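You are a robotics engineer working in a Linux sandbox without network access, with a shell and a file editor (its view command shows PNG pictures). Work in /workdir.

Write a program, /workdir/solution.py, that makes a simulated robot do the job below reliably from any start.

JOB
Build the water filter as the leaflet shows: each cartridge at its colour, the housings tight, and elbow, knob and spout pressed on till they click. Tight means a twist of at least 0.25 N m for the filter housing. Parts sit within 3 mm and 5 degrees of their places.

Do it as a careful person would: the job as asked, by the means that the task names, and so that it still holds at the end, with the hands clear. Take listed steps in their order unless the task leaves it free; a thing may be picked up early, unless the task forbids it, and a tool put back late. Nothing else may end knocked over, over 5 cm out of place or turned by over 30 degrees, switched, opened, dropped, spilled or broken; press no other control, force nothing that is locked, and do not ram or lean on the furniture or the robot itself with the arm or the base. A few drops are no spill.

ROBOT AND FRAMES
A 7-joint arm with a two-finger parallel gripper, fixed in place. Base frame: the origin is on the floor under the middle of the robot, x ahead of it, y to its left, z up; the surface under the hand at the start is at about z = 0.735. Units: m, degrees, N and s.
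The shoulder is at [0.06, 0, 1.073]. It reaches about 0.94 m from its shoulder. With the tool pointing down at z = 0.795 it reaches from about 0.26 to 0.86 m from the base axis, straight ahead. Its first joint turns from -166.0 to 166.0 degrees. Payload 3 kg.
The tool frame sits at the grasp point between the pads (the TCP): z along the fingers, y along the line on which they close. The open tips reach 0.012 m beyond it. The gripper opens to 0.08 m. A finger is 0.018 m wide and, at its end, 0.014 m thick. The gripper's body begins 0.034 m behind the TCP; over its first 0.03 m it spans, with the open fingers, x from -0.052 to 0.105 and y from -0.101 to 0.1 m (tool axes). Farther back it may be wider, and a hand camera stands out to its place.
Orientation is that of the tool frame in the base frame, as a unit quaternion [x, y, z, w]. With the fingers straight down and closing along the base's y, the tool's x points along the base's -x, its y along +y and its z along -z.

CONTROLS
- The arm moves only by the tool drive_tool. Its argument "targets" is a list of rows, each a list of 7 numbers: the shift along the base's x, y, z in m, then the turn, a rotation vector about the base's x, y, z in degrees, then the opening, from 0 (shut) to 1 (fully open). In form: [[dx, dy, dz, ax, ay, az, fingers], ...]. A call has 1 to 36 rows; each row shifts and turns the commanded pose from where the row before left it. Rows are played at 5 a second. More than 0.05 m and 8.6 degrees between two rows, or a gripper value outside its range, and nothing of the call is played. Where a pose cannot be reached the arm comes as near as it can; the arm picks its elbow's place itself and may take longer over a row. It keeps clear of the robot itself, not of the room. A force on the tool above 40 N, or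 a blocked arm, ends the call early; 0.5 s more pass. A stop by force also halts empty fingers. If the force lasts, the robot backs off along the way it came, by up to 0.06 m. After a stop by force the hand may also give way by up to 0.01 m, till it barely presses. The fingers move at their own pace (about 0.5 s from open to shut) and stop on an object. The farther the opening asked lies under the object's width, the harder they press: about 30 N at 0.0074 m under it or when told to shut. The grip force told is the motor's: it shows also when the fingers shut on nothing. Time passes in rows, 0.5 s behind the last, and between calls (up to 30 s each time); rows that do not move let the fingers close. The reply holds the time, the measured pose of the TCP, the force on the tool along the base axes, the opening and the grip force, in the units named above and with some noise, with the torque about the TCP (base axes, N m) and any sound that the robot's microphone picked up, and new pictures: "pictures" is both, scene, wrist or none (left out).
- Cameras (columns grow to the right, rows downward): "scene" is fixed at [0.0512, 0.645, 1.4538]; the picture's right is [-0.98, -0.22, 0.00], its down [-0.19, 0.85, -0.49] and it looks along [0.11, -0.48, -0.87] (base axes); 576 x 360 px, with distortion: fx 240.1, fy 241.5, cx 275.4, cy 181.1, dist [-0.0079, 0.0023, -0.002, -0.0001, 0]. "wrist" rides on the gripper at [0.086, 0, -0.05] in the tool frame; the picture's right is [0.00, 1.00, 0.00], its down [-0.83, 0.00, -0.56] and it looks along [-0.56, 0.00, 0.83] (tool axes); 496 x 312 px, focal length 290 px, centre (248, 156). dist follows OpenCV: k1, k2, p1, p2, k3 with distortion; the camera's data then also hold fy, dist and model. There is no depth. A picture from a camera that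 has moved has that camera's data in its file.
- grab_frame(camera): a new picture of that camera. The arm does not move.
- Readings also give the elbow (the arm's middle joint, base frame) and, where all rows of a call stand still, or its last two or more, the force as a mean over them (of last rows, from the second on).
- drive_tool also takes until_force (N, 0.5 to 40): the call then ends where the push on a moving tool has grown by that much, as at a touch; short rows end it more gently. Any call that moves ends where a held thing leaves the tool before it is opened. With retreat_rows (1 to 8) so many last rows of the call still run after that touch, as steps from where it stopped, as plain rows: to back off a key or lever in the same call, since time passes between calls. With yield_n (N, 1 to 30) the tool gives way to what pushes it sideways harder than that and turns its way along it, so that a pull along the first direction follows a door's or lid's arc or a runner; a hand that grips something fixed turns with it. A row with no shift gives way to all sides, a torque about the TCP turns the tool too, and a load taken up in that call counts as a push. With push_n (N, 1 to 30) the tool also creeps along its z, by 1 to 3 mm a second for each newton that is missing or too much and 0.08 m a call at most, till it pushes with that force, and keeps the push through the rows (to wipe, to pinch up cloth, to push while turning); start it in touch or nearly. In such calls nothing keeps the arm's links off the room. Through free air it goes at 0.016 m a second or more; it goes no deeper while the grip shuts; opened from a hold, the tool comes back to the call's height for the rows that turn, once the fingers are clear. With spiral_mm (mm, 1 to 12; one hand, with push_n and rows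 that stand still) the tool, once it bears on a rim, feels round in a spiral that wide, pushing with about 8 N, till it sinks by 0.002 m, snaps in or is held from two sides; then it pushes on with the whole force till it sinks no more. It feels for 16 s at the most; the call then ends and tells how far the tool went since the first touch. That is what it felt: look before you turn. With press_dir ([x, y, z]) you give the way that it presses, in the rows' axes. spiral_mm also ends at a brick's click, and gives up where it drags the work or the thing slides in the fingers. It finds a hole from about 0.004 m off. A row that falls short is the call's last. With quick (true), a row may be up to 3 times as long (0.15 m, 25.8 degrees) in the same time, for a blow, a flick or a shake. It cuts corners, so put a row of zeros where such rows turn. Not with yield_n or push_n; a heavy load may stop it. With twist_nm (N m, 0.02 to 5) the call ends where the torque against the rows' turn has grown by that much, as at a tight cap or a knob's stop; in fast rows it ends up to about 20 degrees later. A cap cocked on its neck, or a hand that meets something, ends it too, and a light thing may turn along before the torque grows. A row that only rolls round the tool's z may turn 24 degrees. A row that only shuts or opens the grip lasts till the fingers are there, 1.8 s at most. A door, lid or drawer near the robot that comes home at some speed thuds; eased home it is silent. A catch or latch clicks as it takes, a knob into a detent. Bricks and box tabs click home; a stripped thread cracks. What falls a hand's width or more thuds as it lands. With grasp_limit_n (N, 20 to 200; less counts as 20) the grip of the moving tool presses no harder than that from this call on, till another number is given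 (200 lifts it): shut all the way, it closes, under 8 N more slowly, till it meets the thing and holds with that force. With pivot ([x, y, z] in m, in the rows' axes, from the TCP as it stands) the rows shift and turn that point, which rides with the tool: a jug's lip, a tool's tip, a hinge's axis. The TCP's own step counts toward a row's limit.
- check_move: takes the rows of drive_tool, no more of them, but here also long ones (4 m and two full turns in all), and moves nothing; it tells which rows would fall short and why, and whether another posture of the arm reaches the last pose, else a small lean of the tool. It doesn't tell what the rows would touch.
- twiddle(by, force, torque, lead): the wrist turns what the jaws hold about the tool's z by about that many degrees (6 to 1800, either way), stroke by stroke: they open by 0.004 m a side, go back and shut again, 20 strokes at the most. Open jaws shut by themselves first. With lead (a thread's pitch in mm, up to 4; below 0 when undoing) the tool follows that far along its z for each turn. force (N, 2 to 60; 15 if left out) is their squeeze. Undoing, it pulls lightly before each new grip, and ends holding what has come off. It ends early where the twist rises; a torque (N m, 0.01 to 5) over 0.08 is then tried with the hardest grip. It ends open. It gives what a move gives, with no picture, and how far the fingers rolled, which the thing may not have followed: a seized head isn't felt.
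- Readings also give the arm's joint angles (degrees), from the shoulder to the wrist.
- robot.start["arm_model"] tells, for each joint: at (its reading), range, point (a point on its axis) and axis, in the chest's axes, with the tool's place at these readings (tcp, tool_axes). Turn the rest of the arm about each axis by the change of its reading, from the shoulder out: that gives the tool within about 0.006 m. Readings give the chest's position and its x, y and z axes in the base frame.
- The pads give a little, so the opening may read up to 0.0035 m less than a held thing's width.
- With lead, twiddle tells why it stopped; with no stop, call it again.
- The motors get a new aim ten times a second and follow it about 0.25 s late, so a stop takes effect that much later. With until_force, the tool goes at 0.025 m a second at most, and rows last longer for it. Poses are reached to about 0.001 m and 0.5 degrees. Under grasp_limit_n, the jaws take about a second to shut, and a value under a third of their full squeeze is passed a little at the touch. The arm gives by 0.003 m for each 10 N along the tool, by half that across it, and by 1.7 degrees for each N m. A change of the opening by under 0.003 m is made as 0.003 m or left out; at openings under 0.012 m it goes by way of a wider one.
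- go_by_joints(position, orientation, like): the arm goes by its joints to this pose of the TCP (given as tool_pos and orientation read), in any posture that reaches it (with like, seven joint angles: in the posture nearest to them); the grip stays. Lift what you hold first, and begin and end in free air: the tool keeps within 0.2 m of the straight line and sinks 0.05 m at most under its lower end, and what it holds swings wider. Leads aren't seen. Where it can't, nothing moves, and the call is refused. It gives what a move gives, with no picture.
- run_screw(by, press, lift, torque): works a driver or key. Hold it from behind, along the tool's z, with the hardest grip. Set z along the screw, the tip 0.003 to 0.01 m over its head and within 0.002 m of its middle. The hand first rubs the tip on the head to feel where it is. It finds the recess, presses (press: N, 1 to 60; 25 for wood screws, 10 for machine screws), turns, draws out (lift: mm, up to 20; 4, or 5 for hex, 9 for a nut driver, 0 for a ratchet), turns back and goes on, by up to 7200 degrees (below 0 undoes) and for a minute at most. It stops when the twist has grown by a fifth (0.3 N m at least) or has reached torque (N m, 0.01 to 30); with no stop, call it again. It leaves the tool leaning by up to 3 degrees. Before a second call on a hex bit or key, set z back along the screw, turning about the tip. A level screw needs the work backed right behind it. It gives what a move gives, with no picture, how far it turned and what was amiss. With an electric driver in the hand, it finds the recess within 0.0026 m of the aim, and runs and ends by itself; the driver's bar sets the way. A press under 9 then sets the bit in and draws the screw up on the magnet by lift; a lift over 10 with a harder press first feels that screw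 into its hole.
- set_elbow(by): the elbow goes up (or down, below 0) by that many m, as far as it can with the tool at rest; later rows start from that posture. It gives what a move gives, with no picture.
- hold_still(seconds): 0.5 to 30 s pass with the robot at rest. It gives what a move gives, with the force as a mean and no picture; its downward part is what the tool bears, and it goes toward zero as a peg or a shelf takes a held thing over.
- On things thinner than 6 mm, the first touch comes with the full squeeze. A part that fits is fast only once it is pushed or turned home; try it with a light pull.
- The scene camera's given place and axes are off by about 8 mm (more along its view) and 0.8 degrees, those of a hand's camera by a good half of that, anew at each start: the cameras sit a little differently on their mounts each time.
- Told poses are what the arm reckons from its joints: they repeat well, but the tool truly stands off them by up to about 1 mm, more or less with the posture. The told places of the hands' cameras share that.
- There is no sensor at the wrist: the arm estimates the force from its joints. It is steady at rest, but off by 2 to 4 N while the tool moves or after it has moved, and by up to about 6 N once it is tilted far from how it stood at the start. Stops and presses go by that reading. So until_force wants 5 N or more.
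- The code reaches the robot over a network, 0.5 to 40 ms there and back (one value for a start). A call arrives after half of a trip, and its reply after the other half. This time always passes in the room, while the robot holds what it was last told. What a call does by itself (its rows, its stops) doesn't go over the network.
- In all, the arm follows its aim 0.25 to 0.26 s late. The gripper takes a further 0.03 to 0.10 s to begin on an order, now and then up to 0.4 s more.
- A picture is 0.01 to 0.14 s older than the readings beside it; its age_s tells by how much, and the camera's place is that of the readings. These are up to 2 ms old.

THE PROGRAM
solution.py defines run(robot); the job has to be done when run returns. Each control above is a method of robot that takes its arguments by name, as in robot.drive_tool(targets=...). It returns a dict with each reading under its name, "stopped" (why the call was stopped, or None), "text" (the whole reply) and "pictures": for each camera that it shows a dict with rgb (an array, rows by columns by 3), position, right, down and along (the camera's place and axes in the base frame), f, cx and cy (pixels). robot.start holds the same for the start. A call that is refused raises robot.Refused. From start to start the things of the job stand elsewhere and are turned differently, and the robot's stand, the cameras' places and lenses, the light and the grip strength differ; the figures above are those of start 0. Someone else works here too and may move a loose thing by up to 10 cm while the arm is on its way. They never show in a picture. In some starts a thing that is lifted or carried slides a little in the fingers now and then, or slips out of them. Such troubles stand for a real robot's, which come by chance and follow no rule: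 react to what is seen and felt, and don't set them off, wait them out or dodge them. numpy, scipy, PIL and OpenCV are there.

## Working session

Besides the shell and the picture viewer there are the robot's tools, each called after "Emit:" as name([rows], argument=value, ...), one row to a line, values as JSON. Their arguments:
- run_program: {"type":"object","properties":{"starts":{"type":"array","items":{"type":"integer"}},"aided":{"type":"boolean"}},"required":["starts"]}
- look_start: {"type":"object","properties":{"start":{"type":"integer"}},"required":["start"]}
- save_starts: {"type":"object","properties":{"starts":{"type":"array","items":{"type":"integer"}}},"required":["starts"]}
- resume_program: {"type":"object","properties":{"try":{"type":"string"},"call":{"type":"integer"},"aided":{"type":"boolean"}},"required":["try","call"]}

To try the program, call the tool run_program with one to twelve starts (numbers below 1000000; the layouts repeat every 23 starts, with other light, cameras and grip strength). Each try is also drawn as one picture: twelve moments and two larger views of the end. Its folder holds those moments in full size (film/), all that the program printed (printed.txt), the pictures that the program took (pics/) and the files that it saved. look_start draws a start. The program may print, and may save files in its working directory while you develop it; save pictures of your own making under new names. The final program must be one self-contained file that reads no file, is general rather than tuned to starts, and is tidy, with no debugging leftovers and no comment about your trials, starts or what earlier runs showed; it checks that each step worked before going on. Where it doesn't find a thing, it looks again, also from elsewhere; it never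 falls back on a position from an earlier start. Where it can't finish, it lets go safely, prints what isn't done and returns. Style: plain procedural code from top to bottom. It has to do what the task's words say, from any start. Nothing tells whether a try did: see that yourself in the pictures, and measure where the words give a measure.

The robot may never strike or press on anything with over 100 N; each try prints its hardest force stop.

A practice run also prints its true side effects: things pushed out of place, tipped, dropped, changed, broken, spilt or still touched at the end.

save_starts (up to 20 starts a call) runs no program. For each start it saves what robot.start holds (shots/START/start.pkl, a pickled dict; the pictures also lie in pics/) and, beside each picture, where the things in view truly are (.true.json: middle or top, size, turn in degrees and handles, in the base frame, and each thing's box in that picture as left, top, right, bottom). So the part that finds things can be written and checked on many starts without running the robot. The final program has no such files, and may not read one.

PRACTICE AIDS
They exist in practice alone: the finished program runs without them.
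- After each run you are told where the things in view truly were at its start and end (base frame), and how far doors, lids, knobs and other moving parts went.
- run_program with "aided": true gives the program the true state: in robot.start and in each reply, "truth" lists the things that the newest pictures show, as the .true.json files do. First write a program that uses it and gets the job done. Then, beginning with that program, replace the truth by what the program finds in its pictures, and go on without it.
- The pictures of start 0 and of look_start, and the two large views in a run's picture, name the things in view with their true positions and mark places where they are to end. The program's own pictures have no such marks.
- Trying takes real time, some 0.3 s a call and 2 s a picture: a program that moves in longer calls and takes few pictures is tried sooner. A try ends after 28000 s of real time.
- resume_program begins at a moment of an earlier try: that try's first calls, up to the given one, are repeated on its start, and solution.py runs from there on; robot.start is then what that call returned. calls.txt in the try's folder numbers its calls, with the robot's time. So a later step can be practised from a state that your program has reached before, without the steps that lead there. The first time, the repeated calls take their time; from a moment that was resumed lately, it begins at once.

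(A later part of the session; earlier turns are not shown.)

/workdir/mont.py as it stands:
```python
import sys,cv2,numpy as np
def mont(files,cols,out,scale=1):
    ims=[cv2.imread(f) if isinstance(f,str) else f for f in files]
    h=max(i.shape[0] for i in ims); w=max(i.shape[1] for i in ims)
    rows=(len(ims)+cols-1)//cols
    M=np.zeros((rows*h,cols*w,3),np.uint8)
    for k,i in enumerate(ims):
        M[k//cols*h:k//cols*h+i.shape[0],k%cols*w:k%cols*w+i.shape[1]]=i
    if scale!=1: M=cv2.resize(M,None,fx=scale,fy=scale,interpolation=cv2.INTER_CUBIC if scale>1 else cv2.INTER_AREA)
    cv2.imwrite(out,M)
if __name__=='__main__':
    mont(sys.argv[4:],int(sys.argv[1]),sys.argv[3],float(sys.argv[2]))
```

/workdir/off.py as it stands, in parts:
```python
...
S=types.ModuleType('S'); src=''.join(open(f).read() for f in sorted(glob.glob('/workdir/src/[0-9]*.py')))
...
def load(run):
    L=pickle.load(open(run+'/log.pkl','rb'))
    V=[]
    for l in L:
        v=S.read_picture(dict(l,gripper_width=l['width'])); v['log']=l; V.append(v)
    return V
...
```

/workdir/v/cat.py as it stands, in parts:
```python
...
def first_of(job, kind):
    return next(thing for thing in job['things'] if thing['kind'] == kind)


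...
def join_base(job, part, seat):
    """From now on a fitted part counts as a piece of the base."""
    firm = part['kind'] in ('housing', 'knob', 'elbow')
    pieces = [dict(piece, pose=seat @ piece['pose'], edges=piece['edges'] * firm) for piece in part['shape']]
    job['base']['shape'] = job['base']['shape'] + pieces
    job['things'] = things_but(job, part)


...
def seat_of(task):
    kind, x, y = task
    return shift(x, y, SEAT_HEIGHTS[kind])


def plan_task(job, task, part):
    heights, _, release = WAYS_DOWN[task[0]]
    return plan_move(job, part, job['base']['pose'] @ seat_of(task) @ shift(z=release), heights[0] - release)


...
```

Emit:
run_program(starts=[14,16,19,17,21,20,1,3,4,5,9,10], aided=true)

```text
start 14: the program ran to its end; ended at 1414 s after 624 calls; force stops 0; side effects: none; picture: runs/033_start14/film.png
truly, at the start (base frame, m): filter base middle [0.728, 0.342, 0.783], turned -45.0 degrees; housing seal middle [0.521, 0.358, 0.762], turned -45.0 degrees; sediment cartridge middle [0.956, -0.004, 0.784], turned -108.0 degrees; housing seal middle [0.583, 0.295, 0.762], turned -45.0 degrees; carbon cartridge middle [0.81, 0.098, 0.796], turned -59.0 degrees; housing seal middle [0.645, 0.233, 0.762], turned -45.0 degrees; mineral cartridge middle [0.858, -0.022, 0.796], turned -125.0 degrees; filter housing middle [0.458, 0.62, 0.769], turned 135.0 degrees; filter housing middle [0.498, 0.462, 0.808], turned -45.0 degrees; filter housing middle [0.421, 0.514, 0.773], turned 135.0 degrees; spout middle [0.919, 0.155, 0.845], turned -85.0 degrees; tap knob middle [0.742, 0.13, 0.756], turned -45.0 degrees; inlet elbow middle [0.707, 0.172, 0.763], turned -135.0 degrees; seal rest middle [0.583, 0.295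, 0.753], turned -45.0 degrees; walnut pastry board middle [0.7, 0.313, 0.741], turned -45.0 degrees
truly, at the end (base frame, m): filter base middle [0.729, 0.342, 0.783], turned -45.0 degrees; housing seal middle [0.793, 0.278, 0.784], turned -104.0 degrees; sediment cartridge middle [0.665, 0.406, 0.848], turned -164.0 degrees; housing seal middle [0.666, 0.405, 0.784], turned -64.0 degrees; carbon cartridge middle [0.729, 0.342, 0.848], turned -34.0 degrees; housing seal middle [0.73, 0.343, 0.784], turned -74.0 degrees; mineral cartridge middle [0.793, 0.279, 0.848], turned -115.0 degrees; filter housing middle [0.793, 0.279, 0.848], turned 55.0 degrees; filter housing middle [0.665, 0.406, 0.848], turned -71.0 degrees; filter housing middle [0.729, 0.342, 0.848], turned -171.0 degrees; spout middle [0.835, 0.227, 0.867], turned -45.0 degrees; tap knob middle [0.822, 0.212, 0.791], turned -48.0 degrees; inlet elbow middle [0.614, 0.457, 0.797], turned -46.0 degrees; seal rest middle [0.584, 0.296, 0.753], turned -45.0 degrees; walnut pastry board middle [0.7, 0.314, 0.741], turned -45.0 degrees
0  The water filter is built.
cpu 113 calls 624 pictures 160 t 1413.6

start 16: the program ran to its end; ended at 1460 s after 648 calls; force stops 0; side effects: none; picture: runs/033_start16/film.png
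truly, at the start (base frame, m): filter base middle [0.686, 0.459, 0.783], turned -45.0 degrees; housing seal middle [0.479, 0.476, 0.762], turned -45.0 degrees; sediment cartridge middle [0.929, 0.111, 0.751], turned 44.0 degrees; housing seal middle [0.541, 0.414, 0.762], turned -45.0 degrees; carbon cartridge middle [0.699, 0.128, 0.784], turned 31.0 degrees; housing seal middle [0.603, 0.351, 0.762], turned -45.0 degrees; mineral cartridge middle [0.808, 0.03, 0.784], turned 141.0 degrees; filter housing middle [0.523, 0.673, 0.774], turned 91.0 degrees; filter housing middle [0.456, 0.58, 0.808], turned -45.0 degrees; filter housing middle [0.34, 0.54, 0.773], turned -123.0 degrees; spout middle [0.876, 0.272, 0.845], turned -85.0 degrees; tap knob middle [0.7, 0.247, 0.756], turned -45.0 degrees; inlet elbow middle [0.693, 0.316, 0.76], turned 76.0 degrees; seal rest middle [0.541, 0.414, 0.753], turned -45.0 degrees; walnut pastry board middle [0.658, 0.431, 0.741], turned -45.0 degrees
truly, at the end (base frame, m): filter base middle [0.687, 0.459, 0.783], turned -45.0 degrees; housing seal middle [0.75, 0.394, 0.784], turned -69.0 degrees; sediment cartridge middle [0.623, 0.523, 0.848], turned 124.0 degrees; housing seal middle [0.623, 0.522, 0.784], turned -42.0 degrees; carbon cartridge middle [0.687, 0.459, 0.848], turned 170.0 degrees; housing seal middle [0.687, 0.459, 0.784], turned -62.0 degrees; mineral cartridge middle [0.75, 0.395, 0.848], turned 130.0 degrees; filter housing middle [0.75, 0.395, 0.848], turned -89.0 degrees; filter housing middle [0.623, 0.523, 0.848], turned -63.0 degrees; filter housing middle [0.687, 0.459, 0.848], turned 60.0 degrees; spout middle [0.792, 0.343, 0.867], turned -45.0 degrees; tap knob middle [0.778, 0.329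, 0.791], turned -54.0 degrees; inlet elbow middle [0.572, 0.574, 0.797], turned -45.0 degrees; seal rest middle [0.54, 0.414, 0.753], turned -45.0 degrees; walnut pastry board middle [0.658, 0.431, 0.741], turned -45.0 degrees
1 spiral knob 613 [-0.13 1.68 0.36] The water filter is built.
cpu 137 calls 648 pictures 165 t 1460.2

start 19: the program ran to its end; ended at 1734 s after 789 calls; force stops 1, the hardest at 55 N; side effects: none; picture: runs/033_start19/film.png
truly, at the start (base frame, m): filter base middle [0.721, 0.424, 0.783], turned -45.0 degrees; housing seal middle [0.514, 0.44, 0.762], turned -45.0 degrees; sediment cartridge middle [0.955, 0.115, 0.784], turned 109.0 degrees; housing seal middle [0.576, 0.378, 0.762], turned -45.0 degrees; carbon cartridge middle [0.829, 0.177, 0.796], turned 115.0 degrees; housing seal middle [0.639, 0.316, 0.762], turned -45.0 degrees; mineral cartridge middle [0.815, -0.049, 0.752], turned -44.0 degrees; filter housing middle [0.451, 0.728, 0.768], turned 135.0 degrees; filter housing middle [0.52, 0.553, 0.774], turned 20.0 degrees; filter housing middle [0.382, 0.495, 0.774], turned -135.0 degrees; spout middle [0.912, 0.237, 0.845], turned -85.0 degrees; tap knob middle [0.735, 0.212, 0.756], turned -45.0 degrees; inlet elbow middle [0.701, 0.255, 0.763], turned -135.0 degrees; seal rest middle [0.576, 0.378, 0.753], turned -45.0 degrees
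truly, at the end (base frame, m): filter base middle [0.722, 0.424, 0.783], turned -45.0 degrees; housing seal middle [0.785, 0.36, 0.784], turned -9.0 degrees; sediment cartridge middle [0.658, 0.488, 0.848], turned 81.0 degrees; housing seal middle [0.658, 0.489, 0.784], turned -40.0 degrees; carbon cartridge middle [0.721, 0.424, 0.848], turned 133.0 degrees; housing seal middle [0.721, 0.423, 0.784], turned -67.0 degrees; mineral cartridge middle [0.784, 0.36, 0.848], turned -127.0 degrees; filter housing middle [0.785, 0.36, 0.848], turned 180.0 degrees; filter housing middle [0.658, 0.488, 0.848], turned 114.0 degrees; filter housing middle [0.722, 0.424, 0.848], turned -113.0 degrees; spout middle [0.827, 0.307, 0.867], turned -45.0 degrees; tap knob middle [0.813, 0.293, 0.791], turned -62.0 degrees; inlet elbow middle [0.607, 0.54, 0.797], turned -45.0 degrees; seal rest middle [0.578, 0.378, 0.753], turned -45.0 degrees
13 line_up: not got there mineral 208; insert failed mineral 208; dropped mineral 208; line_up: not got there elbow 618; insert failed elbow 618; dropped elbow 618; line_up: not got there elbow 674; insert failed elbow 674; dropped elbow 674; travel: bumped 745 stopped in row 13: the force ; line_up: not got there knob 746; insert failed knob 746 The water filter is built.
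cpu 139 calls 789 pictures 207 t 1733.8

start 17: the program ran to its end; ended at 1435 s after 638 calls; force stops 0; side effects: none; picture: runs/033_start17/film.png
truly, at the start (base frame, m): filter base middle [0.615, 0.53, 0.783], turned -45.0 degrees; housing seal middle [0.408, 0.547, 0.762], turned -45.0 degrees; sediment cartridge middle [0.87, 0.209, 0.784], turned 143.0 degrees; housing seal middle [0.47, 0.484, 0.762], turned -45.0 degrees; carbon cartridge middle [0.727, 0.277, 0.796], turned -16.0 degrees; housing seal middle [0.532, 0.422, 0.762], turned -45.0 degrees; mineral cartridge middle [0.752, 0.113, 0.784], turned -13.0 degrees; filter housing middle [0.442, 0.786, 0.774], turned -120.0 degrees; filter housing middle [0.385, 0.651, 0.808], turned -45.0 degrees; filter housing middle [0.31, 0.596, 0.774], turned -134.0 degrees; spout middle [0.806, 0.343, 0.845], turned -85.0 degrees; tap knob middle [0.66, 0.326, 0.756], turned 72.0 degrees; inlet elbow middle [0.594, 0.361, 0.763], turned -135.0 degrees
truly, at the end (base frame, m): filter base middle [0.615, 0.531, 0.783], turned -45.0 degrees; housing seal middle [0.679, 0.468, 0.784], turned -65.0 degrees; sediment cartridge middle [0.552, 0.594, 0.848], turned -124.0 degrees; carbon cartridge middle [0.615, 0.531, 0.848], turned 3.0 degrees; housing seal middle [0.616, 0.531, 0.784], turned -47.0 degrees; mineral cartridge middle [0.679, 0.467, 0.848], turned 15.0 degrees; filter housing middle [0.679, 0.467, 0.848], turned 129.0 degrees; filter housing middle [0.551, 0.594, 0.848], turned -62.0 degrees; filter housing middle [0.615, 0.531, 0.848], turned -128.0 degrees; spout middle [0.721, 0.415, 0.867], turned -45.0 degrees; tap knob middle [0.707, 0.401, 0.791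], turned 23.0 degrees; inlet elbow middle [0.5, 0.646, 0.797], turned -46.0 degrees
1 spiral elbow 576 [0.17 0.42 1.71] The water filter is built.
cpu 118 calls 638 pictures 164 t 1435.3

start 21: the program ran to its end; ended at 1536 s after 676 calls; force stops 0; side effects: none; picture: runs/033_start21/film.png
truly, at the start (base frame, m): filter base middle [0.651, 0.424, 0.783], turned -45.0 degrees; housing seal middle [0.443, 0.44, 0.762], turned -45.0 degrees; sediment cartridge middle [0.856, 0.075, 0.784], turned -84.0 degrees; housing seal middle [0.506, 0.378, 0.762], turned -45.0 degrees; carbon cartridge middle [0.693, 0.102, 0.796], turned -24.0 degrees; housing seal middle [0.568, 0.316, 0.762], turned -45.0 degrees; mineral cartridge middle [0.72, 0.025, 0.784], turned -138.0 degrees; filter housing middle [0.348, 0.68, 0.762], turned 32.0 degrees; filter housing middle [0.416, 0.582, 0.774], turned 41.0 degrees; filter housing middle [0.289, 0.515, 0.773], turned -135.0 degrees; spout middle [0.841, 0.237, 0.845], turned -85.0 degrees; tap knob middle [0.665, 0.212, 0.756], turned -45.0 degrees; inlet elbow middle [0.63, 0.255, 0.763], turned -135.0 degrees; seal rest middle [0.506, 0.378, 0.753], turned -45.0 degrees; walnut pastry board middle [0.622, 0.396, 0.741], turned -45.0 degrees
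truly, at the end (base frame, m): filter base middle [0.65, 0.423, 0.783], turned -45.0 degrees; housing seal middle [0.586, 0.487, 0.784], turned -57.0 degrees; sediment cartridge middle [0.587, 0.487, 0.848], turned 1.0 degrees; housing seal middle [0.714, 0.359, 0.784], turned -51.0 degrees; carbon cartridge middle [0.651, 0.424, 0.848], turned 7.0 degrees; housing seal middle [0.65, 0.423, 0.784], turned -48.0 degrees; mineral cartridge middle [0.714, 0.36, 0.848], turned -111.0 degrees; filter housing middle [0.65, 0.423, 0.848], turned -75.0 degrees; filter housing middle [0.587, 0.487, 0.848], turned -8.0 degrees; filter housing middle [0.714, 0.36, 0.848], turned -172.0 degrees; spout middle [0.757, 0.307, 0.867], turned -45.0 degrees; tap knob middle [0.743, 0.293, 0.791], turned -90.0 degrees; inlet elbow middle [0.535, 0.538, 0.797], turned -45.0 degrees; seal rest middle [0.503, 0.38, 0.753], turned -45.0 degrees; walnut pastry board middle [0.622, 0.396, 0.741], turned -45.0 degrees
0  The water filter is built.
cpu 130 calls 676 pictures 180 t 1536.4

start 20: the program did not end by itself; ended at 1285 s after 570 calls; force stops 0; side effects: none; picture: runs/033_start20/film.png
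truly, at the start (base frame, m): filter base middle [0.685, 0.373, 0.783], turned -46.0 degrees; housing seal middle [0.478, 0.392, 0.762], turned -46.0 degrees; sediment cartridge middle [0.944, 0.057, 0.784], turned 106.0 degrees; housing seal middle [0.539, 0.329, 0.762], turned -46.0 degrees; carbon cartridge middle [0.719, 0.053, 0.796], turned 66.0 degrees; housing seal middle [0.601, 0.266, 0.762], turned -46.0 degrees; mineral cartridge middle [0.804, 0.073, 0.796], turned -88.0 degrees; filter housing middle [0.464, 0.624, 0.773], turned 162.0 degrees; filter housing middle [0.501, 0.543, 0.774], turned -29.0 degrees; filter housing middle [0.347, 0.481, 0.774], turned 107.0 degrees; spout middle [0.873, 0.185, 0.845], turned -86.0 degrees; tap knob middle [0.708, 0.155, 0.756], turned -11.0 degrees; inlet elbow middle [0.676, 0.235, 0.76], turned 5.0 degrees; seal rest middle [0.539, 0.329, 0.753], turned -46.0 degrees
truly, at the end (base frame, m): filter base middle [0.685, 0.374, 0.783], turned -46.0 degrees; housing seal middle [0.748, 0.309, 0.784], turned -59.0 degrees; sediment cartridge middle [0.623, 0.438, 0.848], turned -154.0 degrees; housing seal middle [0.623, 0.438, 0.784], turned -55.0 degrees; carbon cartridge middle [0.686, 0.374, 0.848], turned 89.0 degrees; housing seal middle [0.686, 0.374, 0.784], turned -65.0 degrees; mineral cartridge middle [0.749, 0.309, 0.848], turned -77.0 degrees; filter housing middle [0.685, 0.374, 0.848], turned -113.0 degrees; filter housing middle [0.622, 0.438, 0.848], turned -30.0 degrees; filter housing middle [0.748, 0.309, 0.848], turned 21.0 degrees; spout middle [0.87, 0.188, 0.844], turned -91.0 degrees; tap knob middle [0.709, 0.155, 0.756], turned -11.0 degrees; inlet elbow middle [0.676, 0.235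, 0.76], turned 5.0 degrees; seal rest middle [0.542, 0.327, 0.753], turned -45.0 degrees; walnut pastry board middle [0.657, 0.346, 0.741], turned -46.0 degrees; leaflet middle [0.848, 0.551, 0.868], turned -45.0 degrees

start 1: the program ran to its end; ended at 1548 s after 686 calls; force stops 0; side effects: none; picture: runs/033_start1/film.png
truly, at the start (base frame, m): filter base middle [0.65, 0.488, 0.783], turned -46.0 degrees; housing seal middle [0.443, 0.506, 0.762], turned -46.0 degrees; sediment cartridge middle [0.88, 0.15, 0.784], turned 24.0 degrees; housing seal middle [0.505, 0.444, 0.762], turned -46.0 degrees; carbon cartridge middle [0.714, 0.206, 0.796], turned -151.0 degrees; housing seal middle [0.566, 0.381, 0.762], turned -46.0 degrees; mineral cartridge middle [0.744, 0.155, 0.796], turned 4.0 degrees; filter housing middle [0.506, 0.749, 0.774], turned -124.0 degrees; filter housing middle [0.477, 0.65, 0.774], turned 25.0 degrees; filter housing middle [0.319, 0.612, 0.808], turned -46.0 degrees; spout middle [0.839, 0.299, 0.845], turned -86.0 degrees; tap knob middle [0.691, 0.287, 0.756], turned 172.0 degrees; inlet elbow middle [0.641, 0.322, 0.76], turned 135.0 degrees
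truly, at the end (base frame, m): filter base middle [0.651, 0.487, 0.783], turned -46.0 degrees; sediment cartridge middle [0.589, 0.552, 0.848], turned 107.0 degrees; carbon cartridge middle [0.651, 0.488, 0.848], turned -131.0 degrees; mineral cartridge middle [0.715, 0.423, 0.848], turned 38.0 degrees; filter housing middle [0.714, 0.423, 0.848], turned 174.0 degrees; filter housing middle [0.651, 0.487, 0.848], turned 60.0 degrees; filter housing middle [0.589, 0.552, 0.848], turned -74.0 degrees; spout middle [0.756, 0.37, 0.867], turned -46.0 degrees; tap knob middle [0.742, 0.356, 0.791], turned 146.0 degrees; inlet elbow middle [0.538, 0.604, 0.797], turned -46.0 degrees
0  The water filter is built.
cpu 145 calls 686 pictures 180 t 1548.1

start 3: the program ran to its end; ended at 1492 s after 659 calls; force stops 0; side effects: none; picture: runs/033_start3/film.png
truly, at the start (base frame, m): filter base middle [0.701, -0.117, 0.783], turned -91.0 degrees; housing seal middle [0.57, 0.044, 0.762], turned -91.0 degrees; sediment cartridge middle [0.634, -0.526, 0.784], turned 36.0 degrees; housing seal middle [0.568, -0.044, 0.762], turned -91.0 degrees; carbon cartridge middle [0.544, -0.366, 0.796], turned 71.0 degrees; housing seal middle [0.566, -0.132, 0.762], turned -91.0 degrees; mineral cartridge middle [0.535, -0.417, 0.796], turned 94.0 degrees; filter housing middle [0.782, 0.199, 0.774], turned 145.0 degrees; filter housing middle [0.698, 0.153, 0.774], turned 169.0 degrees; filter housing middle [0.548, 0.18, 0.774], turned -53.0 degrees; spout middle [0.698, -0.384, 0.845], turned -131.0 degrees; tap knob middle [0.587, -0.269, 0.756], turned 5.0 degrees; inlet elbow middle [0.564, -0.219, 0.763], turned 179.0 degrees; seal rest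 middle [0.568, -0.044, 0.753], turned -91.0 degrees; walnut pastry board middle [0.661, -0.116, 0.741], turned -91.0 degrees
truly, at the end (base frame, m): filter base middle [0.701, -0.116, 0.783], turned -91.0 degrees; housing seal middle [0.698, -0.207, 0.784], turned -125.0 degrees; sediment cartridge middle [0.703, -0.026, 0.848], turned 79.0 degrees; housing seal middle [0.702, -0.027, 0.784], turned -98.0 degrees; carbon cartridge middle [0.701, -0.117, 0.848], turned 96.0 degrees; housing seal middle [0.701, -0.117, 0.784], turned -98.0 degrees; mineral cartridge middle [0.699, -0.207, 0.848], turned 127.0 degrees; filter housing middle [0.701, -0.116, 0.848], turned -89.0 degrees; filter housing middle [0.703, -0.026, 0.848], turned -83.0 degrees; filter housing middle [0.698, -0.206, 0.848], turned -121.0 degrees; spout middle [0.689, -0.273, 0.867], turned -91.0 degrees; tap knob middle [0.67, -0.273, 0.791], turned -46.0 degrees; inlet elbow middle [0.705, 0.046, 0.797], turned -92.0 degrees; seal rest middle [0.568, -0.043, 0.753], turned -91.0 degrees; walnut pastry board middle [0.661, -0.116, 0.741], turned -91.0 degrees
1 spiral knob 624 [-0.1 0.32 1.87] The water filter is built.
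cpu 141 calls 659 pictures 173 t 1491.7

start 4: the program ran to its end; ended at 1505 s after 674 calls; force stops 0; side effects: none; picture: runs/033_start4/film.png
truly, at the start (base frame, m): filter base middle [0.686, 0.389, 0.783], turned -45.0 degrees; housing seal middle [0.479, 0.405, 0.762], turned -45.0 degrees; sediment cartridge middle [0.924, 0.078, 0.784], turned -165.0 degrees; housing seal middle [0.541, 0.343, 0.762], turned -45.0 degrees; carbon cartridge middle [0.76, 0.124, 0.796], turned 52.0 degrees; housing seal middle [0.603, 0.281, 0.762], turned -45.0 degrees; mineral cartridge middle [0.848, 0.046, 0.796], turned -167.0 degrees; filter housing middle [0.503, 0.658, 0.774], turned 14.0 degrees; filter housing middle [0.436, 0.487, 0.774], turned 150.0 degrees; filter housing middle [0.321, 0.515, 0.773], turned -132.0 degrees; spout middle [0.876, 0.202, 0.845], turned -85.0 degrees; tap knob middle [0.7, 0.177, 0.756], turned -45.0 degrees; inlet elbow middle [0.665, 0.22, 0.763], turned -135.0 degrees; seal rest middle [0.541, 0.343, 0.753], turned -45.0 degrees; walnut pastry board middle [0.658, 0.361, 0.741], turned -45.0 degrees
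truly, at the end (base frame, m): filter base middle [0.685, 0.388, 0.783], turned -45.0 degrees; housing seal middle [0.748, 0.325, 0.784], turned -76.0 degrees; sediment cartridge middle [0.621, 0.452, 0.848], turned -77.0 degrees; housing seal middle [0.622, 0.452, 0.784], turned -50.0 degrees; carbon cartridge middle [0.684, 0.389, 0.848], turned 71.0 degrees; housing seal middle [0.684, 0.388, 0.784], turned -39.0 degrees; mineral cartridge middle [0.749, 0.325, 0.848], turned -160.0 degrees; filter housing middle [0.749, 0.325, 0.848], turned -165.0 degrees; filter housing middle [0.621, 0.452, 0.848], turned -94.0 degrees; filter housing middle [0.685, 0.388, 0.848], turned 14.0 degrees; spout middle [0.791, 0.272, 0.867], turned -45.0 degrees; tap knob middle [0.777, 0.258, 0.791], turned -49.0 degrees; inlet elbow middle [0.57, 0.503, 0.797], turned -46.0 degrees; seal rest middle [0.544, 0.34, 0.753], turned -45.0 degrees; walnut pastry board middle [0.658, 0.361, 0.741], turned -45.0 degrees
2 pick_up: bad grip housing 305 53.3 stopped in ro; dropped housing 306 The water filter is built.
cpu 122 calls 674 pictures 175 t 1505.0

start 5: the program ran to its end; ended at 1621 s after 688 calls; force stops 0; side effects: none; picture: runs/033_start5/film.png
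truly, at the start (base frame, m): filter base middle [0.651, 0.424, 0.783], turned -45.0 degrees; housing seal middle [0.443, 0.441, 0.762], turned -45.0 degrees; sediment cartridge middle [0.853, 0.126, 0.796], turned 138.0 degrees; housing seal middle [0.506, 0.378, 0.762], turned -45.0 degrees; carbon cartridge middle [0.681, 0.108, 0.796], turned -115.0 degrees; housing seal middle [0.568, 0.316, 0.762], turned -45.0 degrees; mineral cartridge middle [0.824, 0.044, 0.784], turned -85.0 degrees; filter housing middle [0.494, 0.658, 0.774], turned 100.0 degrees; filter housing middle [0.421, 0.545, 0.808], turned -45.0 degrees; filter housing middle [0.28, 0.517, 0.773], turned -112.0 degrees; spout middle [0.841, 0.237, 0.845], turned -85.0 degrees; tap knob middle [0.682, 0.216, 0.756], turned 148.0 degrees; inlet elbow middle [0.656, 0.271, 0.76], turned 54.0 degrees
truly, at the end (base frame, m): filter base middle [0.651, 0.424, 0.783], turned -45.0 degrees; housing seal middle [0.715, 0.359, 0.784], turned -116.0 degrees; sediment cartridge middle [0.588, 0.487, 0.848], turned -164.0 degrees; carbon cartridge middle [0.651, 0.424, 0.848], turned -83.0 degrees; housing seal middle [0.651, 0.423, 0.784], turned -46.0 degrees; mineral cartridge middle [0.715, 0.36, 0.848], turned -58.0 degrees; filter housing middle [0.714, 0.36, 0.848], turned 22.0 degrees; filter housing middle [0.587, 0.487, 0.848], turned -67.0 degrees; filter housing middle [0.651, 0.424, 0.848], turned 54.0 degrees; spout middle [0.837, 0.24, 0.844], turned -90.0 degrees; tap knob middle [0.683, 0.216, 0.756], turned 148.0 degrees; inlet elbow middle [0.603, 0.365, 0.763], turned 53.0 degrees
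7 line_up: not got there mineral 209; insert failed mineral 209; dropped mineral 209; line_up: not got there elbow 621; insert failed elbow 621; dropped elbow 621; push elbow 649 [656.88 311.58 779.91] [621.52 34 Not done: elbow, knob, spout
cpu 164 calls 688 pictures 186 t 1621.0

start 9: the program ran to its end; ended at 1497 s after 671 calls; force stops 0; side effects: none; picture: runs/033_start9/film.png
truly, at the start (base frame, m): filter base middle [0.642, 0.416, 0.783], turned -44.0 degrees; housing seal middle [0.434, 0.428, 0.762], turned -44.0 degrees; sediment cartridge middle [0.893, 0.038, 0.752], turned 39.0 degrees; housing seal middle [0.498, 0.367, 0.762], turned -44.0 degrees; carbon cartridge middle [0.575, 0.089, 0.752], turned -45.0 degrees; housing seal middle [0.561, 0.306, 0.762], turned -44.0 degrees; mineral cartridge middle [0.819, -0.032, 0.751], turned 46.0 degrees; filter housing middle [0.327, 0.685, 0.768], turned 139.0 degrees; filter housing middle [0.41, 0.533, 0.808], turned -44.0 degrees; filter housing middle [0.325, 0.57, 0.774], turned -118.0 degrees; spout middle [0.835, 0.232, 0.845], turned -84.0 degrees; tap knob middle [0.683, 0.203, 0.756], turned 8.0 degrees; inlet elbow middle [0.624, 0.246, 0.763], turned -134.0 degrees; seal rest middle [0.498, 0.367, 0.753], turned -44.0 degrees
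truly, at the end (base frame, m): filter base middle [0.642, 0.417, 0.783], turned -44.0 degrees; housing seal middle [0.707, 0.354, 0.784], turned -90.0 degrees; sediment cartridge middle [0.577, 0.479, 0.848], turned 24.0 degrees; housing seal middle [0.578, 0.479, 0.784], turned -49.0 degrees; carbon cartridge middle [0.642, 0.416, 0.848], turned -10.0 degrees; housing seal middle [0.643, 0.416, 0.784], turned -48.0 degrees; mineral cartridge middle [0.706, 0.353, 0.848], turned -59.0 degrees; filter housing middle [0.706, 0.354, 0.848], turned 70.0 degrees; filter housing middle [0.577, 0.479, 0.848], turned -63.0 degrees; filter housing middle [0.642, 0.417, 0.848], turned 76.0 degrees; spout middle [0.749, 0.302, 0.867], turned -44.0 degrees; tap knob middle [0.735, 0.288, 0.791], turned -34.0 degrees; inlet elbow middle [0.525, 0.53, 0.797], turned -45.0 degrees; seal rest middle [0.5, 0.366, 0.753], turned -44.0 degrees
1 spiral knob 636 [-0.7 -0.75 1.37] The water filter is built.
cpu 137 calls 671 pictures 171 t 1497.2

start 10: the program ran to its end; ended at 2331 s after 998 calls; force stops 0; side effects: none; picture: runs/033_start10/film.png
truly, at the start (base frame, m): filter base middle [0.573, 0.482, 0.783], turned -44.0 degrees; housing seal middle [0.373, 0.511, 0.762], turned -45.0 degrees; sediment cartridge middle [0.862, 0.162, 0.751], turned 44.0 degrees; housing seal middle [0.435, 0.449, 0.762], turned -45.0 degrees; carbon cartridge middle [0.541, 0.151, 0.751], turned 135.0 degrees; housing seal middle [0.497, 0.387, 0.762], turned -45.0 degrees; mineral cartridge middle [0.714, 0.175, 0.796], turned 26.0 degrees; filter housing middle [0.277, 0.748, 0.769], turned 135.0 degrees; filter housing middle [0.35, 0.616, 0.808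], turned -45.0 degrees; filter housing middle [0.236, 0.644, 0.774], turned 135.0 degrees; spout middle [0.77, 0.308, 0.845], turned -85.0 degrees; tap knob middle [0.594, 0.283, 0.756], turned -45.0 degrees; inlet elbow middle [0.564, 0.329, 0.76], turned 69.0 degrees
truly, at the end (base frame, m): filter base middle [0.572, 0.481, 0.783], turned -44.0 degrees; sediment cartridge middle [0.508, 0.544, 0.848], turned 136.0 degrees; carbon cartridge middle [0.572, 0.481, 0.848], turned -157.0 degrees; housing seal middle [0.572, 0.481, 0.784], turned -58.0 degrees; mineral cartridge middle [0.637, 0.419, 0.848], turned 46.0 degrees; filter housing middle [0.637, 0.419, 0.848], turned 30.0 degrees; filter housing middle [0.508, 0.544, 0.848], turned -60.0 degrees; filter housing middle [0.572, 0.481, 0.848], turned -52.0 degrees; spout middle [0.68, 0.367, 0.867], turned -44.0 degrees; tap knob middle [0.667, 0.353, 0.791], turned -164.0 degrees; inlet elbow middle [0.455, 0.594, 0.797], turned -44.0 degrees
37 line_up: not got there knob 663; insert failed knob 663; dropped knob 663; push knob 677 [623.5 321.77 773.18] [580.19 346.; push knob 696 [544.06 386.27 777.18] [569.06 342; push knob 727 [606.2 334.16 777.38] [562.89 309.; travel: no route 752; line_up: not got there knob 752; insert failed knob 752; travel: no route 753; line_up: not got there knob 753; insert failed knob 753 The water filter is built.
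cpu 220 calls 998 pictures 283 t 2331.1
```

```bash
cd /workdir && ls runs/033_start20 && cat runs/033_start20/printed.txt | tail -20; tail -20 runs/033_start20/out.txt; tail -8 runs/033_start20/trace.txt; tail -5 runs/033_start20/calls.txt
```

```text
calls.txt
film
film.png
held.pkl
job101.pkl
job127.pkl
job149.pkl
job191.pkl
job217.pkl
job242.pkl
job267.pkl
job289.pkl
job31.pkl
job312.pkl
job389.pkl
job412.pkl
job483.pkl
job505.pkl
job53.pkl
job79.pkl
out.txt
pics
printed.txt
solution.py
trace.txt
   find_again carbon 60 [0.5, 0.66] moved [-0.26  0.21  0.44]
[217 p72] ('carbon', 0.0, 0) at [720.  53. 796.] err [0.78 0.17 0.56] yaw -73.9 cost 0.0 tilt 5 h 79 yaw 0 direct
   still_there 0.97 0.37 [-0.05  0.26  0.  ]
   gripped 32.6 28.6
   lower 33.4 [-0.69 -0.4 ] [1.2, 0.9, -1.4] 
   measure_grip [0.97 0.97] gain 0.0 [0.18 0.06 0.15] [-0.08  0.29 -0.01] ERR [0.4 0.5 0.4] tilt 0/0
   base_seen 0.98 [-0.23  0.06 -0.01] [ 0.   -0.   -0.03]
   lower -0.2 [ 0.2  -0.04] [0.4, -1.2, 1.6] stopped in row 20: the force on the tool changed by as much as was asked; the commanded pose now lies on the row's line, as far along as the tool got
   base_seen 0.82 [-0.19  0.17  0.1 ] [ 0.   -0.    0.04]
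   inspect [0.98 0.98 0.69] 0.33 [ 0.19 -0.03 -0.22] [0.07 0.14 0.  ]
   find_again sediment 60 [0.48, 0.61] moved [-0.75  0.8   0.88]
[242 p80] ('sediment', -90.0, 0) at [945.  58. 785.] err [0.67 1.06 1.1 ] yaw -116.3 cost 2.9 tilt -30 h 82 yaw 0 direct
   still_there 0.83 0.33 [ 0.85 -0.3   0.  ]
   gripped 33.7 28.5
   lower 34.2 [-0.65  0.12] [0.1, -1.3, 1.0] 
   measure_grip [0.88 0.89] gain 0.0 [-0.28 -0.15  0.69] [ 0.07 -0.05 -0.04] ERR [0.1 1.  0.5] tilt 0/0
   base_seen 0.96 [ 0.31 -0.15  0.04] [0.   0.   0.19]
   lower -0.0 [0.05 0.42] [0.2, 0.5, 2.1] stopped in row 20: the force on the tool changed by as much as was asked; the commanded pose now lies on the row's line, as far along as the tool got
   base_seen 0.93 [-0.41  0.52  0.09] [ 0.   -0.    0.09]
   inspect [0.93 0.93 0.68]563 36r d[ 0.   0.  -0.4] a[  0.    0.  -53.6] o0 {'twist_nm': 0.4} -> p[748.2 310.1 890.8] q[ -6  61  49  69 -45  69 -61] f[0.7, -0.9, 0.1] w52.9 g27.0 stopped in row 3: the torque grew by the amount asked; the commanded p 
564 1r d[0. 0. 0.] a[0. 0. 0.] o64  -> p[748.2 310.1 890.8] q[ -6  61  49  69 -45  69 -61] f[-0.6, 0.1, 0.2] w64.0 g0.1  
565 1r d[0. 0. 0.] a[0. 0. 0.] o64  -> p[748.2 310.1 890.8] q[ -6  61  49  69 -45  69 -61] f[-0.6, 0.0, 0.2] w64.0 g0.1  
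566 5r d[ 0.  0. 50.] a[0. 0. 0.] o64  -> p[747.9 309.9 941.3] q[ -6  57  50  68 -42  73 -62] f[-0.5, -1.6, 0.2] w64.0 g0.1  
567 9r d[ -17.6 -183.    88.2] a[ 20.6   1.6 -19.5] o64  -> p[ 730.3  126.8 1029.3] q[-46  44  67  95 -23  59 -63] f[-0.2, -0.3, 0.7] w64.0 g0.0  
568 1r d[0. 0. 0.] a[0. 0. 0.] o64 {'pictures': 'wrist'} -> p[ 730.5  126.6 1028.9] q[-46  44  67  95 -23  60 -63] f[-0.1, -0.4, 0.5] w64.0 g0.1  
569 18r d[-182.9  203.9   44.2] a[-10.9  -0.2 -90. ] o64  -> p[ 548.2  331.1 1073. ] q[-21   3  58 119 -18  49  53] f[-1.0, -2.4, -0.9] w64.0 g0.1  
570 1r d[0. 0. 0.] a[0. 0. 0.] o64 {'pictures': 'wrist'} -> p[ 548.   331.3 1073.1] q[-21   3  58 119 -18  49  53] f[-0.9, -2.3, -0.9] w64.0 g0.1  
566 1276.5 s drive_tool
567 1279.0 s drive_tool
568 1279.7 s drive_tool
569 1283.9 s drive_tool
570 1284.6 s drive_tool
```

```bash
cd /workdir && sed -n '/elbow/,$p' runs/033_start5/out.txt | cut -c1-220 | tail -50; echo ------; sed -n '/knob/,$p' runs/033_start10/out.txt | cut -c1-200 | grep -v 'lower\|base_seen' | head -150
```

```text
   find_again elbow 60 [0.49, 0.64] moved [ 0.6   0.32 -0.24]
[569 p146] ('elbow', -157, 0) at [660. 275. 760.] err [ 0.19 -1.2   0.3 ] yaw -0.7 cost 14.0 tilt 149 h 16 yaw -209 stop [579.  56. 748.] up 0.00
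   still_there 0.72 0.35 [-0.02  0.32  0.  ]
   gripped 31.6 28.4
   lower 35.2 [-0.08  0.36] [2.8, -0.9, 0.5] 
   measure_grip [0.62 0.56] gain 0.16 [-0.43  0.18 -0.46] [0.04 0.25 0.09] ERR [ 0.6 -0.8  0.8] tilt 90/90
   lower 7.7 [ 0.3  -0.06] [1.1, 0.0, 0.8] 
   lower 1.3 [ 0.31 -0.37] [0.9, -0.1, 2.1] stopped in row 7: the force on the tool changed by as much as was asked; the commanded pose now lies on the row's line, as far along as the tool got
   find_again elbow 60 [0.43, 0.58] moved [ 0.64 -0.73 -0.72]
[591 p152] ('elbow', -157, 0) at [582.  70. 748.] err [-0.23 -0.93 -0.  ] yaw 0.7 cost 9.5 tilt -48 h 28 yaw -103 stop [581.  72. 739.] up 0.96
   still_there 0.79 0.38 [0.28 0.32 0.  ]
   gripped 36.8 28.9
   lower 34.6 [ 0.39 -0.26] [1.8, 0.5, 0.0] 
   measure_grip [0.66 0.7 ] gain 0.13 [-0.09  0.33 -0.54] [-0.12  0.25  0.08] ERR [ 0.1 -1.1 -0. ] tilt 16/16
   lower 7.1 [-0.17  0.26] [1.6, 2.0, 0.9] 
   lower -0.2 [0.13 0.46] [1.9, 0.8, 1.5] stopped in row 6: the force on the tool changed by as much as was asked; the commanded pose now lies on the row's line, as far along as the tool got
   find_again elbow 60 [0.48, 0.04] moved [ 3.98 -8.24 -2.33]
[613 p158] ('elbow', -157, 0) at [583.  67. 751.] err [-0.77 -0.75  0.47] yaw 0.2 cost 1.6 tilt 50 h 24 yaw -180 direct
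   still_there 0.89 0.34 [-0.08  0.16 -0.  ]
   gripped 25.2 28.9
   [call 621 drive_tool stopped: stopped in row 13: the held thing left the tool; the commanded pose is now the measured one] [0.6124, 0.2747, 0.914] [6.6, 49.8, 42.4, 80.4, -54.3, 102.9, -25.6]
   [call 621 heard thud]
!! line_up: not got there elbow 621
!! insert failed elbow 621
!! dropped elbow 621
   find_again base 60 [0.37, 0.37] moved [-0.12 -0.35  0.  ]
   find_again elbow 60 [0.12, 0.0] moved [14.52 54.62  0.09]
   find_again elbow 220 [0.49, 0.0] moved [23.76 61.73  0.21]
   find_again elbow 60 [0.4, 0.55] moved [0.53 0.52 0.82]
[649 p171] ('elbow', -157, 0) at [637. 338. 764.] err [ 0.73 -1.08  0.03] yaw -0.9 NO PLAN
!! push elbow 649 [656.88 311.58 779.91] [621.52 346.93 779.91]
   find_again base 60 [0.37, 0.37] moved [0.16 0.23 0.  ]
   find_again elbow 60 [0.5, 0.65] moved [ 5.63 -4.46  0.18]
[668 p177] ('elbow', -157, 0) at [607. 368. 764.] err [ 0.65 -1.33  0.01] yaw -0.8 NO PLAN
   find_again elbow 60 [0.46, 0.63] moved [-0.13 -0.06  0.12]
[674 p180] ('elbow', -157, 0) at [607. 368. 764.] err [ 0.54 -1.4   0.13] yaw -0.6 NO PLAN
   find_again elbow 60 [0.49, 0.65] moved [ 0.15 -0.27  0.12]
[680 p183] ('elbow', -157, 0) at [607. 368. 764.] err [ 0.67 -1.66  0.25] yaw -0.8 NO PLAN
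   find_again elbow 60 [0.49, 0.65] moved [0.05 0.15 0.04]
[686 p186] ('elbow', -157, 0) at [607. 368. 764.] err [ 0.74 -1.52  0.29] yaw -0.5 NO PLAN
Not done: elbow, knob, spout
------
   find_again knob 60 [0.4, 0.59] moved [ 0.08 -0.05  0.15]
[655 p172] ('knob', 157, -27) at [594. 282. 757.] err [ 0.35 -1.26  1.36] yaw 37.3 cost 2.7 tilt -15 h 17 yaw 0 direct
   still_there 0.76 0.34 [-0.08 -0.02  0.  ]
   gripped 25.8 35.1
   [call 663 drive_tool stopped: stopped in row 8: the held thing left the tool; the commanded pose is now the measured one] [0.6385, 0.3221, 0.8945] [-28.6, 62.4, 69.4, 97.9, -48.9, 60.9, -63.6]
   [call 663 heard thud]
!! line_up: not got there knob 663
!! insert failed knob 663
!! dropped knob 663
   find_again base 60 [0.02, 0.29] moved [-0.03 -0.1  -0.  ]
   find_again knob 60 [0.45, 0.0] moved [-37.97  16.24   4.71]
[677 p179] ('knob', 157, -27) at [601. 338. 761.] err [ 0.55 -0.75  1.21] yaw -154.5 NO PLAN
!! push knob 677 [623.5  321.77 773.18] [580.19 346.77 773.18]
   find_again base 60 [0.23, 0.28] moved [-0.08 -0.02 -0.  ]
   find_again knob 60 [0.43, 0.18] moved [ 3.63 -4.74  0.4 ]
[696 p185] ('knob', 157, -27) at [561. 358. 761.] err [ 0.16 -0.88  1.34] yaw 166.8 NO PLAN
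!! push knob 696 [544.06 386.27 777.18] [569.06 342.96 777.18]
   find_again base 60 [0.02, 0.21] moved [-0.03 -0.06 -0.  ]
   find_again base 220 [0.02, 0.25] moved [-0.01 -0.25 -0.  ]
   find_again base 60 [0.25, 0.28] moved [-0.16 -0.2  -0.  ]
   find_again knob 60 [0.35, 0.08] moved [-8.22  8.01  0.31]
[727 p197] ('knob', 157, -27) at [578. 323. 762.] err [-0.2   0.72  1.86] yaw 72.2 NO PLAN
!! push knob 727 [606.2  334.16 777.38] [562.89 309.16 777.38]
   find_again base 60 [0.04, 0.27] moved [ 0.25  0.01 -0.  ]
   find_again knob 60 [0.4, 0.18] moved [4.73 3.41 0.46]
[745 p203] ('knob', 157, -27) at [566. 316. 762.] err [ 0.97 -2.52  2.34] yaw -178.4 cost 4.8 tilt -35 h 16 yaw 0 direct
   still_there 0.63 0.4 [0.07 0.1  0.  ]
   gripped 25.5 34.8
!! travel: no route 752
!! line_up: not got there knob 752
!! insert failed knob 752
!! travel: no route 753
!! line_up: not got there knob 753
!! insert failed knob 753
!! travel: no route 754
!! line_up: not got there knob 754
!! insert failed knob 754
   find_again base 60 [0.03, 0.26] moved [ 0.02 -0.06 -0.  ]
   find_again base 220 [0.02, 0.27] moved [-0.08 -0.14 -0.  ]
   find_again base 60 [0.23, 0.28] moved [-0.13 -0.07 -0.  ]
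   find_again knob 60 [0.38, 0.44] moved [0.1  0.65 0.22]
[784 p216] ('knob', 157, -27) at [566. 317. 762.] err [ 0.54 -2.05  2.47] yaw -178.3 cost 4.9 tilt -35 h 16 yaw 0 direct
   still_there 0.65 0.4 [-0.26  0.26  0.  ]
   gripped 25.8 34.4
!! travel: no route 792
!! line_up: not got there knob 792
!! insert failed knob 792
!! travel: no route 793
!! line_up: not got there knob 793
!! insert failed knob 793
!! travel: no route 794
!! line_up: not got there knob 794
!! insert failed knob 794
   find_again base 60 [0.03, 0.28] moved [-0.02  0.12 -0.  ]
   find_again knob 60 [0.4, 0.4] moved [0.74 1.19 0.38]
[811 p223] ('knob', 157, -27) at [567. 318. 762.] err [ 0.93 -1.01  2.36] yaw -152.1 cost 4.8 tilt -35 h 16 yaw 0 direct
   still_there 0.6 0.36 [-0.73 -0.37  0.  ]
   gripped 25.8 34.7
!! travel: no route 819
!! line_up: not got there knob 819
!! insert failed knob 819
!! travel: no route 820
!! line_up: not got there knob 820
!! insert failed knob 820
!! travel: no route 821
!! line_up: not got there knob 821
!! insert failed knob 821
   find_again base 60 [0.03, 0.27] moved [ 0.18  0.02 -0.  ]
   find_again base 220 [0.01, 0.27] moved [-0.01 -0.08 -0.  ]
   find_again base 60 [0.24, 0.29] moved [ 0.14  0.05 -0.  ]
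   find_again knob 60 [0.42, 0.2] moved [4.54 3.42 0.19]
[850 p236] ('knob', 157, -27) at [572. 322. 762.] err [ 0.48 -1.17  1.86] yaw -116.5 NO PLAN
!! push knob 850 [557.49 349.2  777.86] [582.49 305.9  777.86]
   find_again knob 60 [0.47, 0.07] moved [-5.19  9.34 -1.  ]
[862 p239] ('knob', 157, -27) at [592. 288. 761.] err [-0.95  1.19  1.08] yaw -103.4 NO PLAN
!! push knob 862 [617.54 306.69 776.08] [582.18 271.33 776.08]
   find_again base 60 [0.04, 0.28] moved [ 0.05  0.08 -0.  ]
   find_again knob 60 [0.13, 0.01] moved [ 0.43 16.   -4.63]
   find_again knob 220 [0.48, -0.02] moved [ 0.32 15.79  1.66]
   find_again knob 60 [0.16, 0.52] moved [ 0.67  1.16 -1.74]
[893 p251] ('knob', 157, -27) at [558. 270. 761.] err [-0.07  1.69  1.16] yaw 140.1 NO PLAN
!! push knob 893 [588.59 287.64 772.57] [545.29 262.64 772.57]
   find_again base 60 [0.03, 0.28] moved [ 0.08  0.25 -0.  ]
   find_again knob 60 [0.5, -0.0] moved [-29.4  -19.33 -12.35]
[911 p257] ('knob', 157, -27) at [485. 226. 749.] err [ 0.44 -0.46  1.31] yaw -46.7 cost 10.5 tilt 50 h 19 yaw 0 stop [575.  37. 735.] up 1.00
   still_there 0.73 0.32 [ 0.19 -0.3  -0.  ]
   gripped 25.8 35.1
   measure_grip [0.82 0.91] gain 0.0 [ 0.09 -0.03  0.25] [ 0.01 -0.06  0.  ] ERR [ 0.7 -0.1  0.2] tilt 0/2
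   find_again knob 60 [0.45, 0.63] moved [-0.15 -0.53 -0.29]
[933 p263] ('knob', 157, -27) at [575.  37. 745.] err [ 0.08 -0.45  1.15] yaw 135.4 cost 2.7 tilt -15 h 16 yaw 0 direct
   still_there 0.86 0.41 [-0.28  0.26 -0.  ]
   gripped 25.8 34.5
   measure_grip [0.6 0.6] gain 0.01 [ 0.04 -0.01 -0.25] [-0.01  0.06  0.  ] ERR [ 0.2 -1.2  0.8] tilt 0/0
   stub 0.85 [ 0.71 -1.3  -0.  ]
   [call 947 drive_tool stopped: stopped in row 3: it sank and bears again, or is held from two sides; the commanded pose is now the measured one] [0.6673, 0.3522, 0.799] [11.5, 49.4, 19.1, 89.7, 1.1,
!! spiral knob 947 [-0.29  0.73  0.32]
   [call 948 heard snap]
   inspect [0.76 0.74 0.32] 0.23 [-0.23  0.02 -1.56] [-0.47  0.08 -0.  ]
   find_again spout 60 [0.03, 0.18, 0.23] moved [-3.68 -1.3  -0.16]
[960 p271] ('spout', 157, 24) at [798. 309. 846.] err [ 0.53  1.79 -1.03] yaw 0.5 cost 0.4 tilt -10 h 165 yaw 90 direct
   still_there 0.36 0.12 [ 0.21 -1.71 -0.  ]
   find_again base 60 [0.23, 0.31] moved [-0.17 -0.27 -0.  ]
   find_again spout 60 [0.02, 0.25, 0.29] moved [ 0.16 -2.23  0.81]
[976 p278] ('spout', 157, 24) at [798. 307. 847.] err [ 0.7  -0.95  0.08] yaw 1.6 cost 0.5 tilt -10 h 165 yaw 90 direct
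   still_there 0.48 0.16 [ 0.07  0.65 -0.  ]
   gripped 9.2 35.1
   measure_grip [0.75 0.7 ] gain 0.09 [-1.41 -0.48 -0.07] [ 0.12 -0.43 -0.1 ] ERR [ 1.  -0.2 -0.2] tilt 1/0
   stub 0.0 [0. 0. 0.]
   [call 990 heard snap]
   inspect [0.61 0.62 0.4 ] 0.12 [-0.38 -0.28 -0.82] [-0.13 -0.13  0.52]
The water filter is built.
```

```bash
cd /workdir && free -m; cat /sys/fs/cgroup/memory.max /sys/fs/cgroup/memory.peak 2>/dev/null; cat /sys/fs/cgroup/memory.events 2>/dev/null; ulimit -a | head -20; dmesg 2>/dev/null | tail -5; du -sh runs; df -h /workdir; cat t5.py
```

```text
               total        used        free      shared  buff/cache   available
Mem:            3984         379        3217          13         630        3605
Swap:              0           0           0
real-time non-blocking time  (microseconds, -R) unlimited
core file size              (blocks, -c) 0
data seg size               (kbytes, -d) unlimited
scheduling priority                 (-e) 0
file size                   (blocks, -f) unlimited
pending signals                     (-i) 15873
max locked memory           (kbytes, -l) 8192
max memory size             (kbytes, -m) unlimited
open files                          (-n) 20000
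pipe size                (512 bytes, -p) 8
POSIX message queues         (bytes, -q) 819200
real-time priority                  (-r) 0
stack size                  (kbytes, -s) 8192
cpu time                   (seconds, -t) unlimited
max user processes                  (-u) 15873
virtual memory              (kbytes, -v) unlimited
file locks                          (-x) unlimited
6.0G	runs
Filesystem      Size  Used Avail Use% Mounted on
/dev/vda        252G  7.5G   74G  10% /
from t3 import *
def desc(P): return f"az {S.heading(P[:3,2]):.0f} el {90-S.angle_between(P[:3,2],S.UP):.0f} out {90-S.angle_between(-P[:3,0],S.UP):.0f}"
def tdesc(T): return f"{S.angle_between(T[:3,2],-S.UP):.0f}{'u' if T[2,0]>0 else 'd'}"
rng=np.random.default_rng(1)
for run,c in (('032_start20',580),('032_start11',536),('032_start15',553),('032_start18',537),('032_start20',648),('032_start8',591)):
  V,at=runjob(run)
  for trial in range(3):
    job=at(c); part=S.first_of(job,'elbow'); o=''; t0=time.time()
    if trial:
        m=S.middle_of(part); g=S.ground_height(job,m[None])[0]; w=S.resting_ways('elbow')[rng.integers(1,5)]; part['pose']=S.shift(*m[:2],g)@w[rng.integers(len(w))]
    for n in range(7):
        pl=S.plan_task(job,('elbow',-157,0),part)
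        if not pl: o+=desc(part['pose'])+' NOPLAN'; break
        o+=f"[{desc(part['pose'])} c{pl['cost']:.1f} w{pl['width']} {tdesc(pl['tool'])}>{tdesc(pl['goal']@S.inverse(pl['pose'])@pl['tool'])}] "
        if pl['direct']: break
        P=pl['goal']
        if P[2,2]>.9: P=S.shift(*P[:2,3],S.ground_height(job,P[None,:3,3])[0])@S.turn(z=S.heading(P[:3,0])+rng.normal()*4)
        elif abs(P[2,0])<.5: P=P@S.turn(z=np.sign(P[2,1])*rng.uniform(-1,4))
        part['pose']=S.shift(z=rng.uniform(-.2,.8))@P@S.turn(x=rng.normal(),y=rng.normal())
    print(run[4:],o,round(time.time()-t0),flush=True)
```

```bash
cd /workdir && cat > t7.py <<'E'
from off import *
import resource,sys
job=pickle.load(open('/workdir/runs/033_start20/job505.pkl','rb'))
V=load('/workdir/runs/032_start20'); job['survey']=V[:12]; del V
print([t['kind'] for t in job['things']])
h=[t for t in job['things'] if t['kind']=='housing'][0]
S.join_base(job,h,S.seat_of(('housing',90,0)))
part=S.first_of(job,'elbow'); print(part['pose'])
print(resource.getrusage(0).ru_maxrss/1e3)
t0=time.process_time()
p=S.plan_task(job,('elbow',-157,0),part); print(p and p['cost'],time.process_time()-t0,resource.getrusage(0).ru_maxrss/1e3)
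E
python3 t7.py
```

```text
['base', 'board', 'leaflet', 'stand', 'rest', 'housing', 'knob', 'elbow', 'spout']
[[  1.    -0.03   0.09 680.91]
 [  0.09   0.03  -1.   251.07]
 [  0.02   1.     0.03 759.88]
 [  0.     0.     0.     1.  ]]
855.152
8.464307348055858 6.3428045090000005 855.152
```

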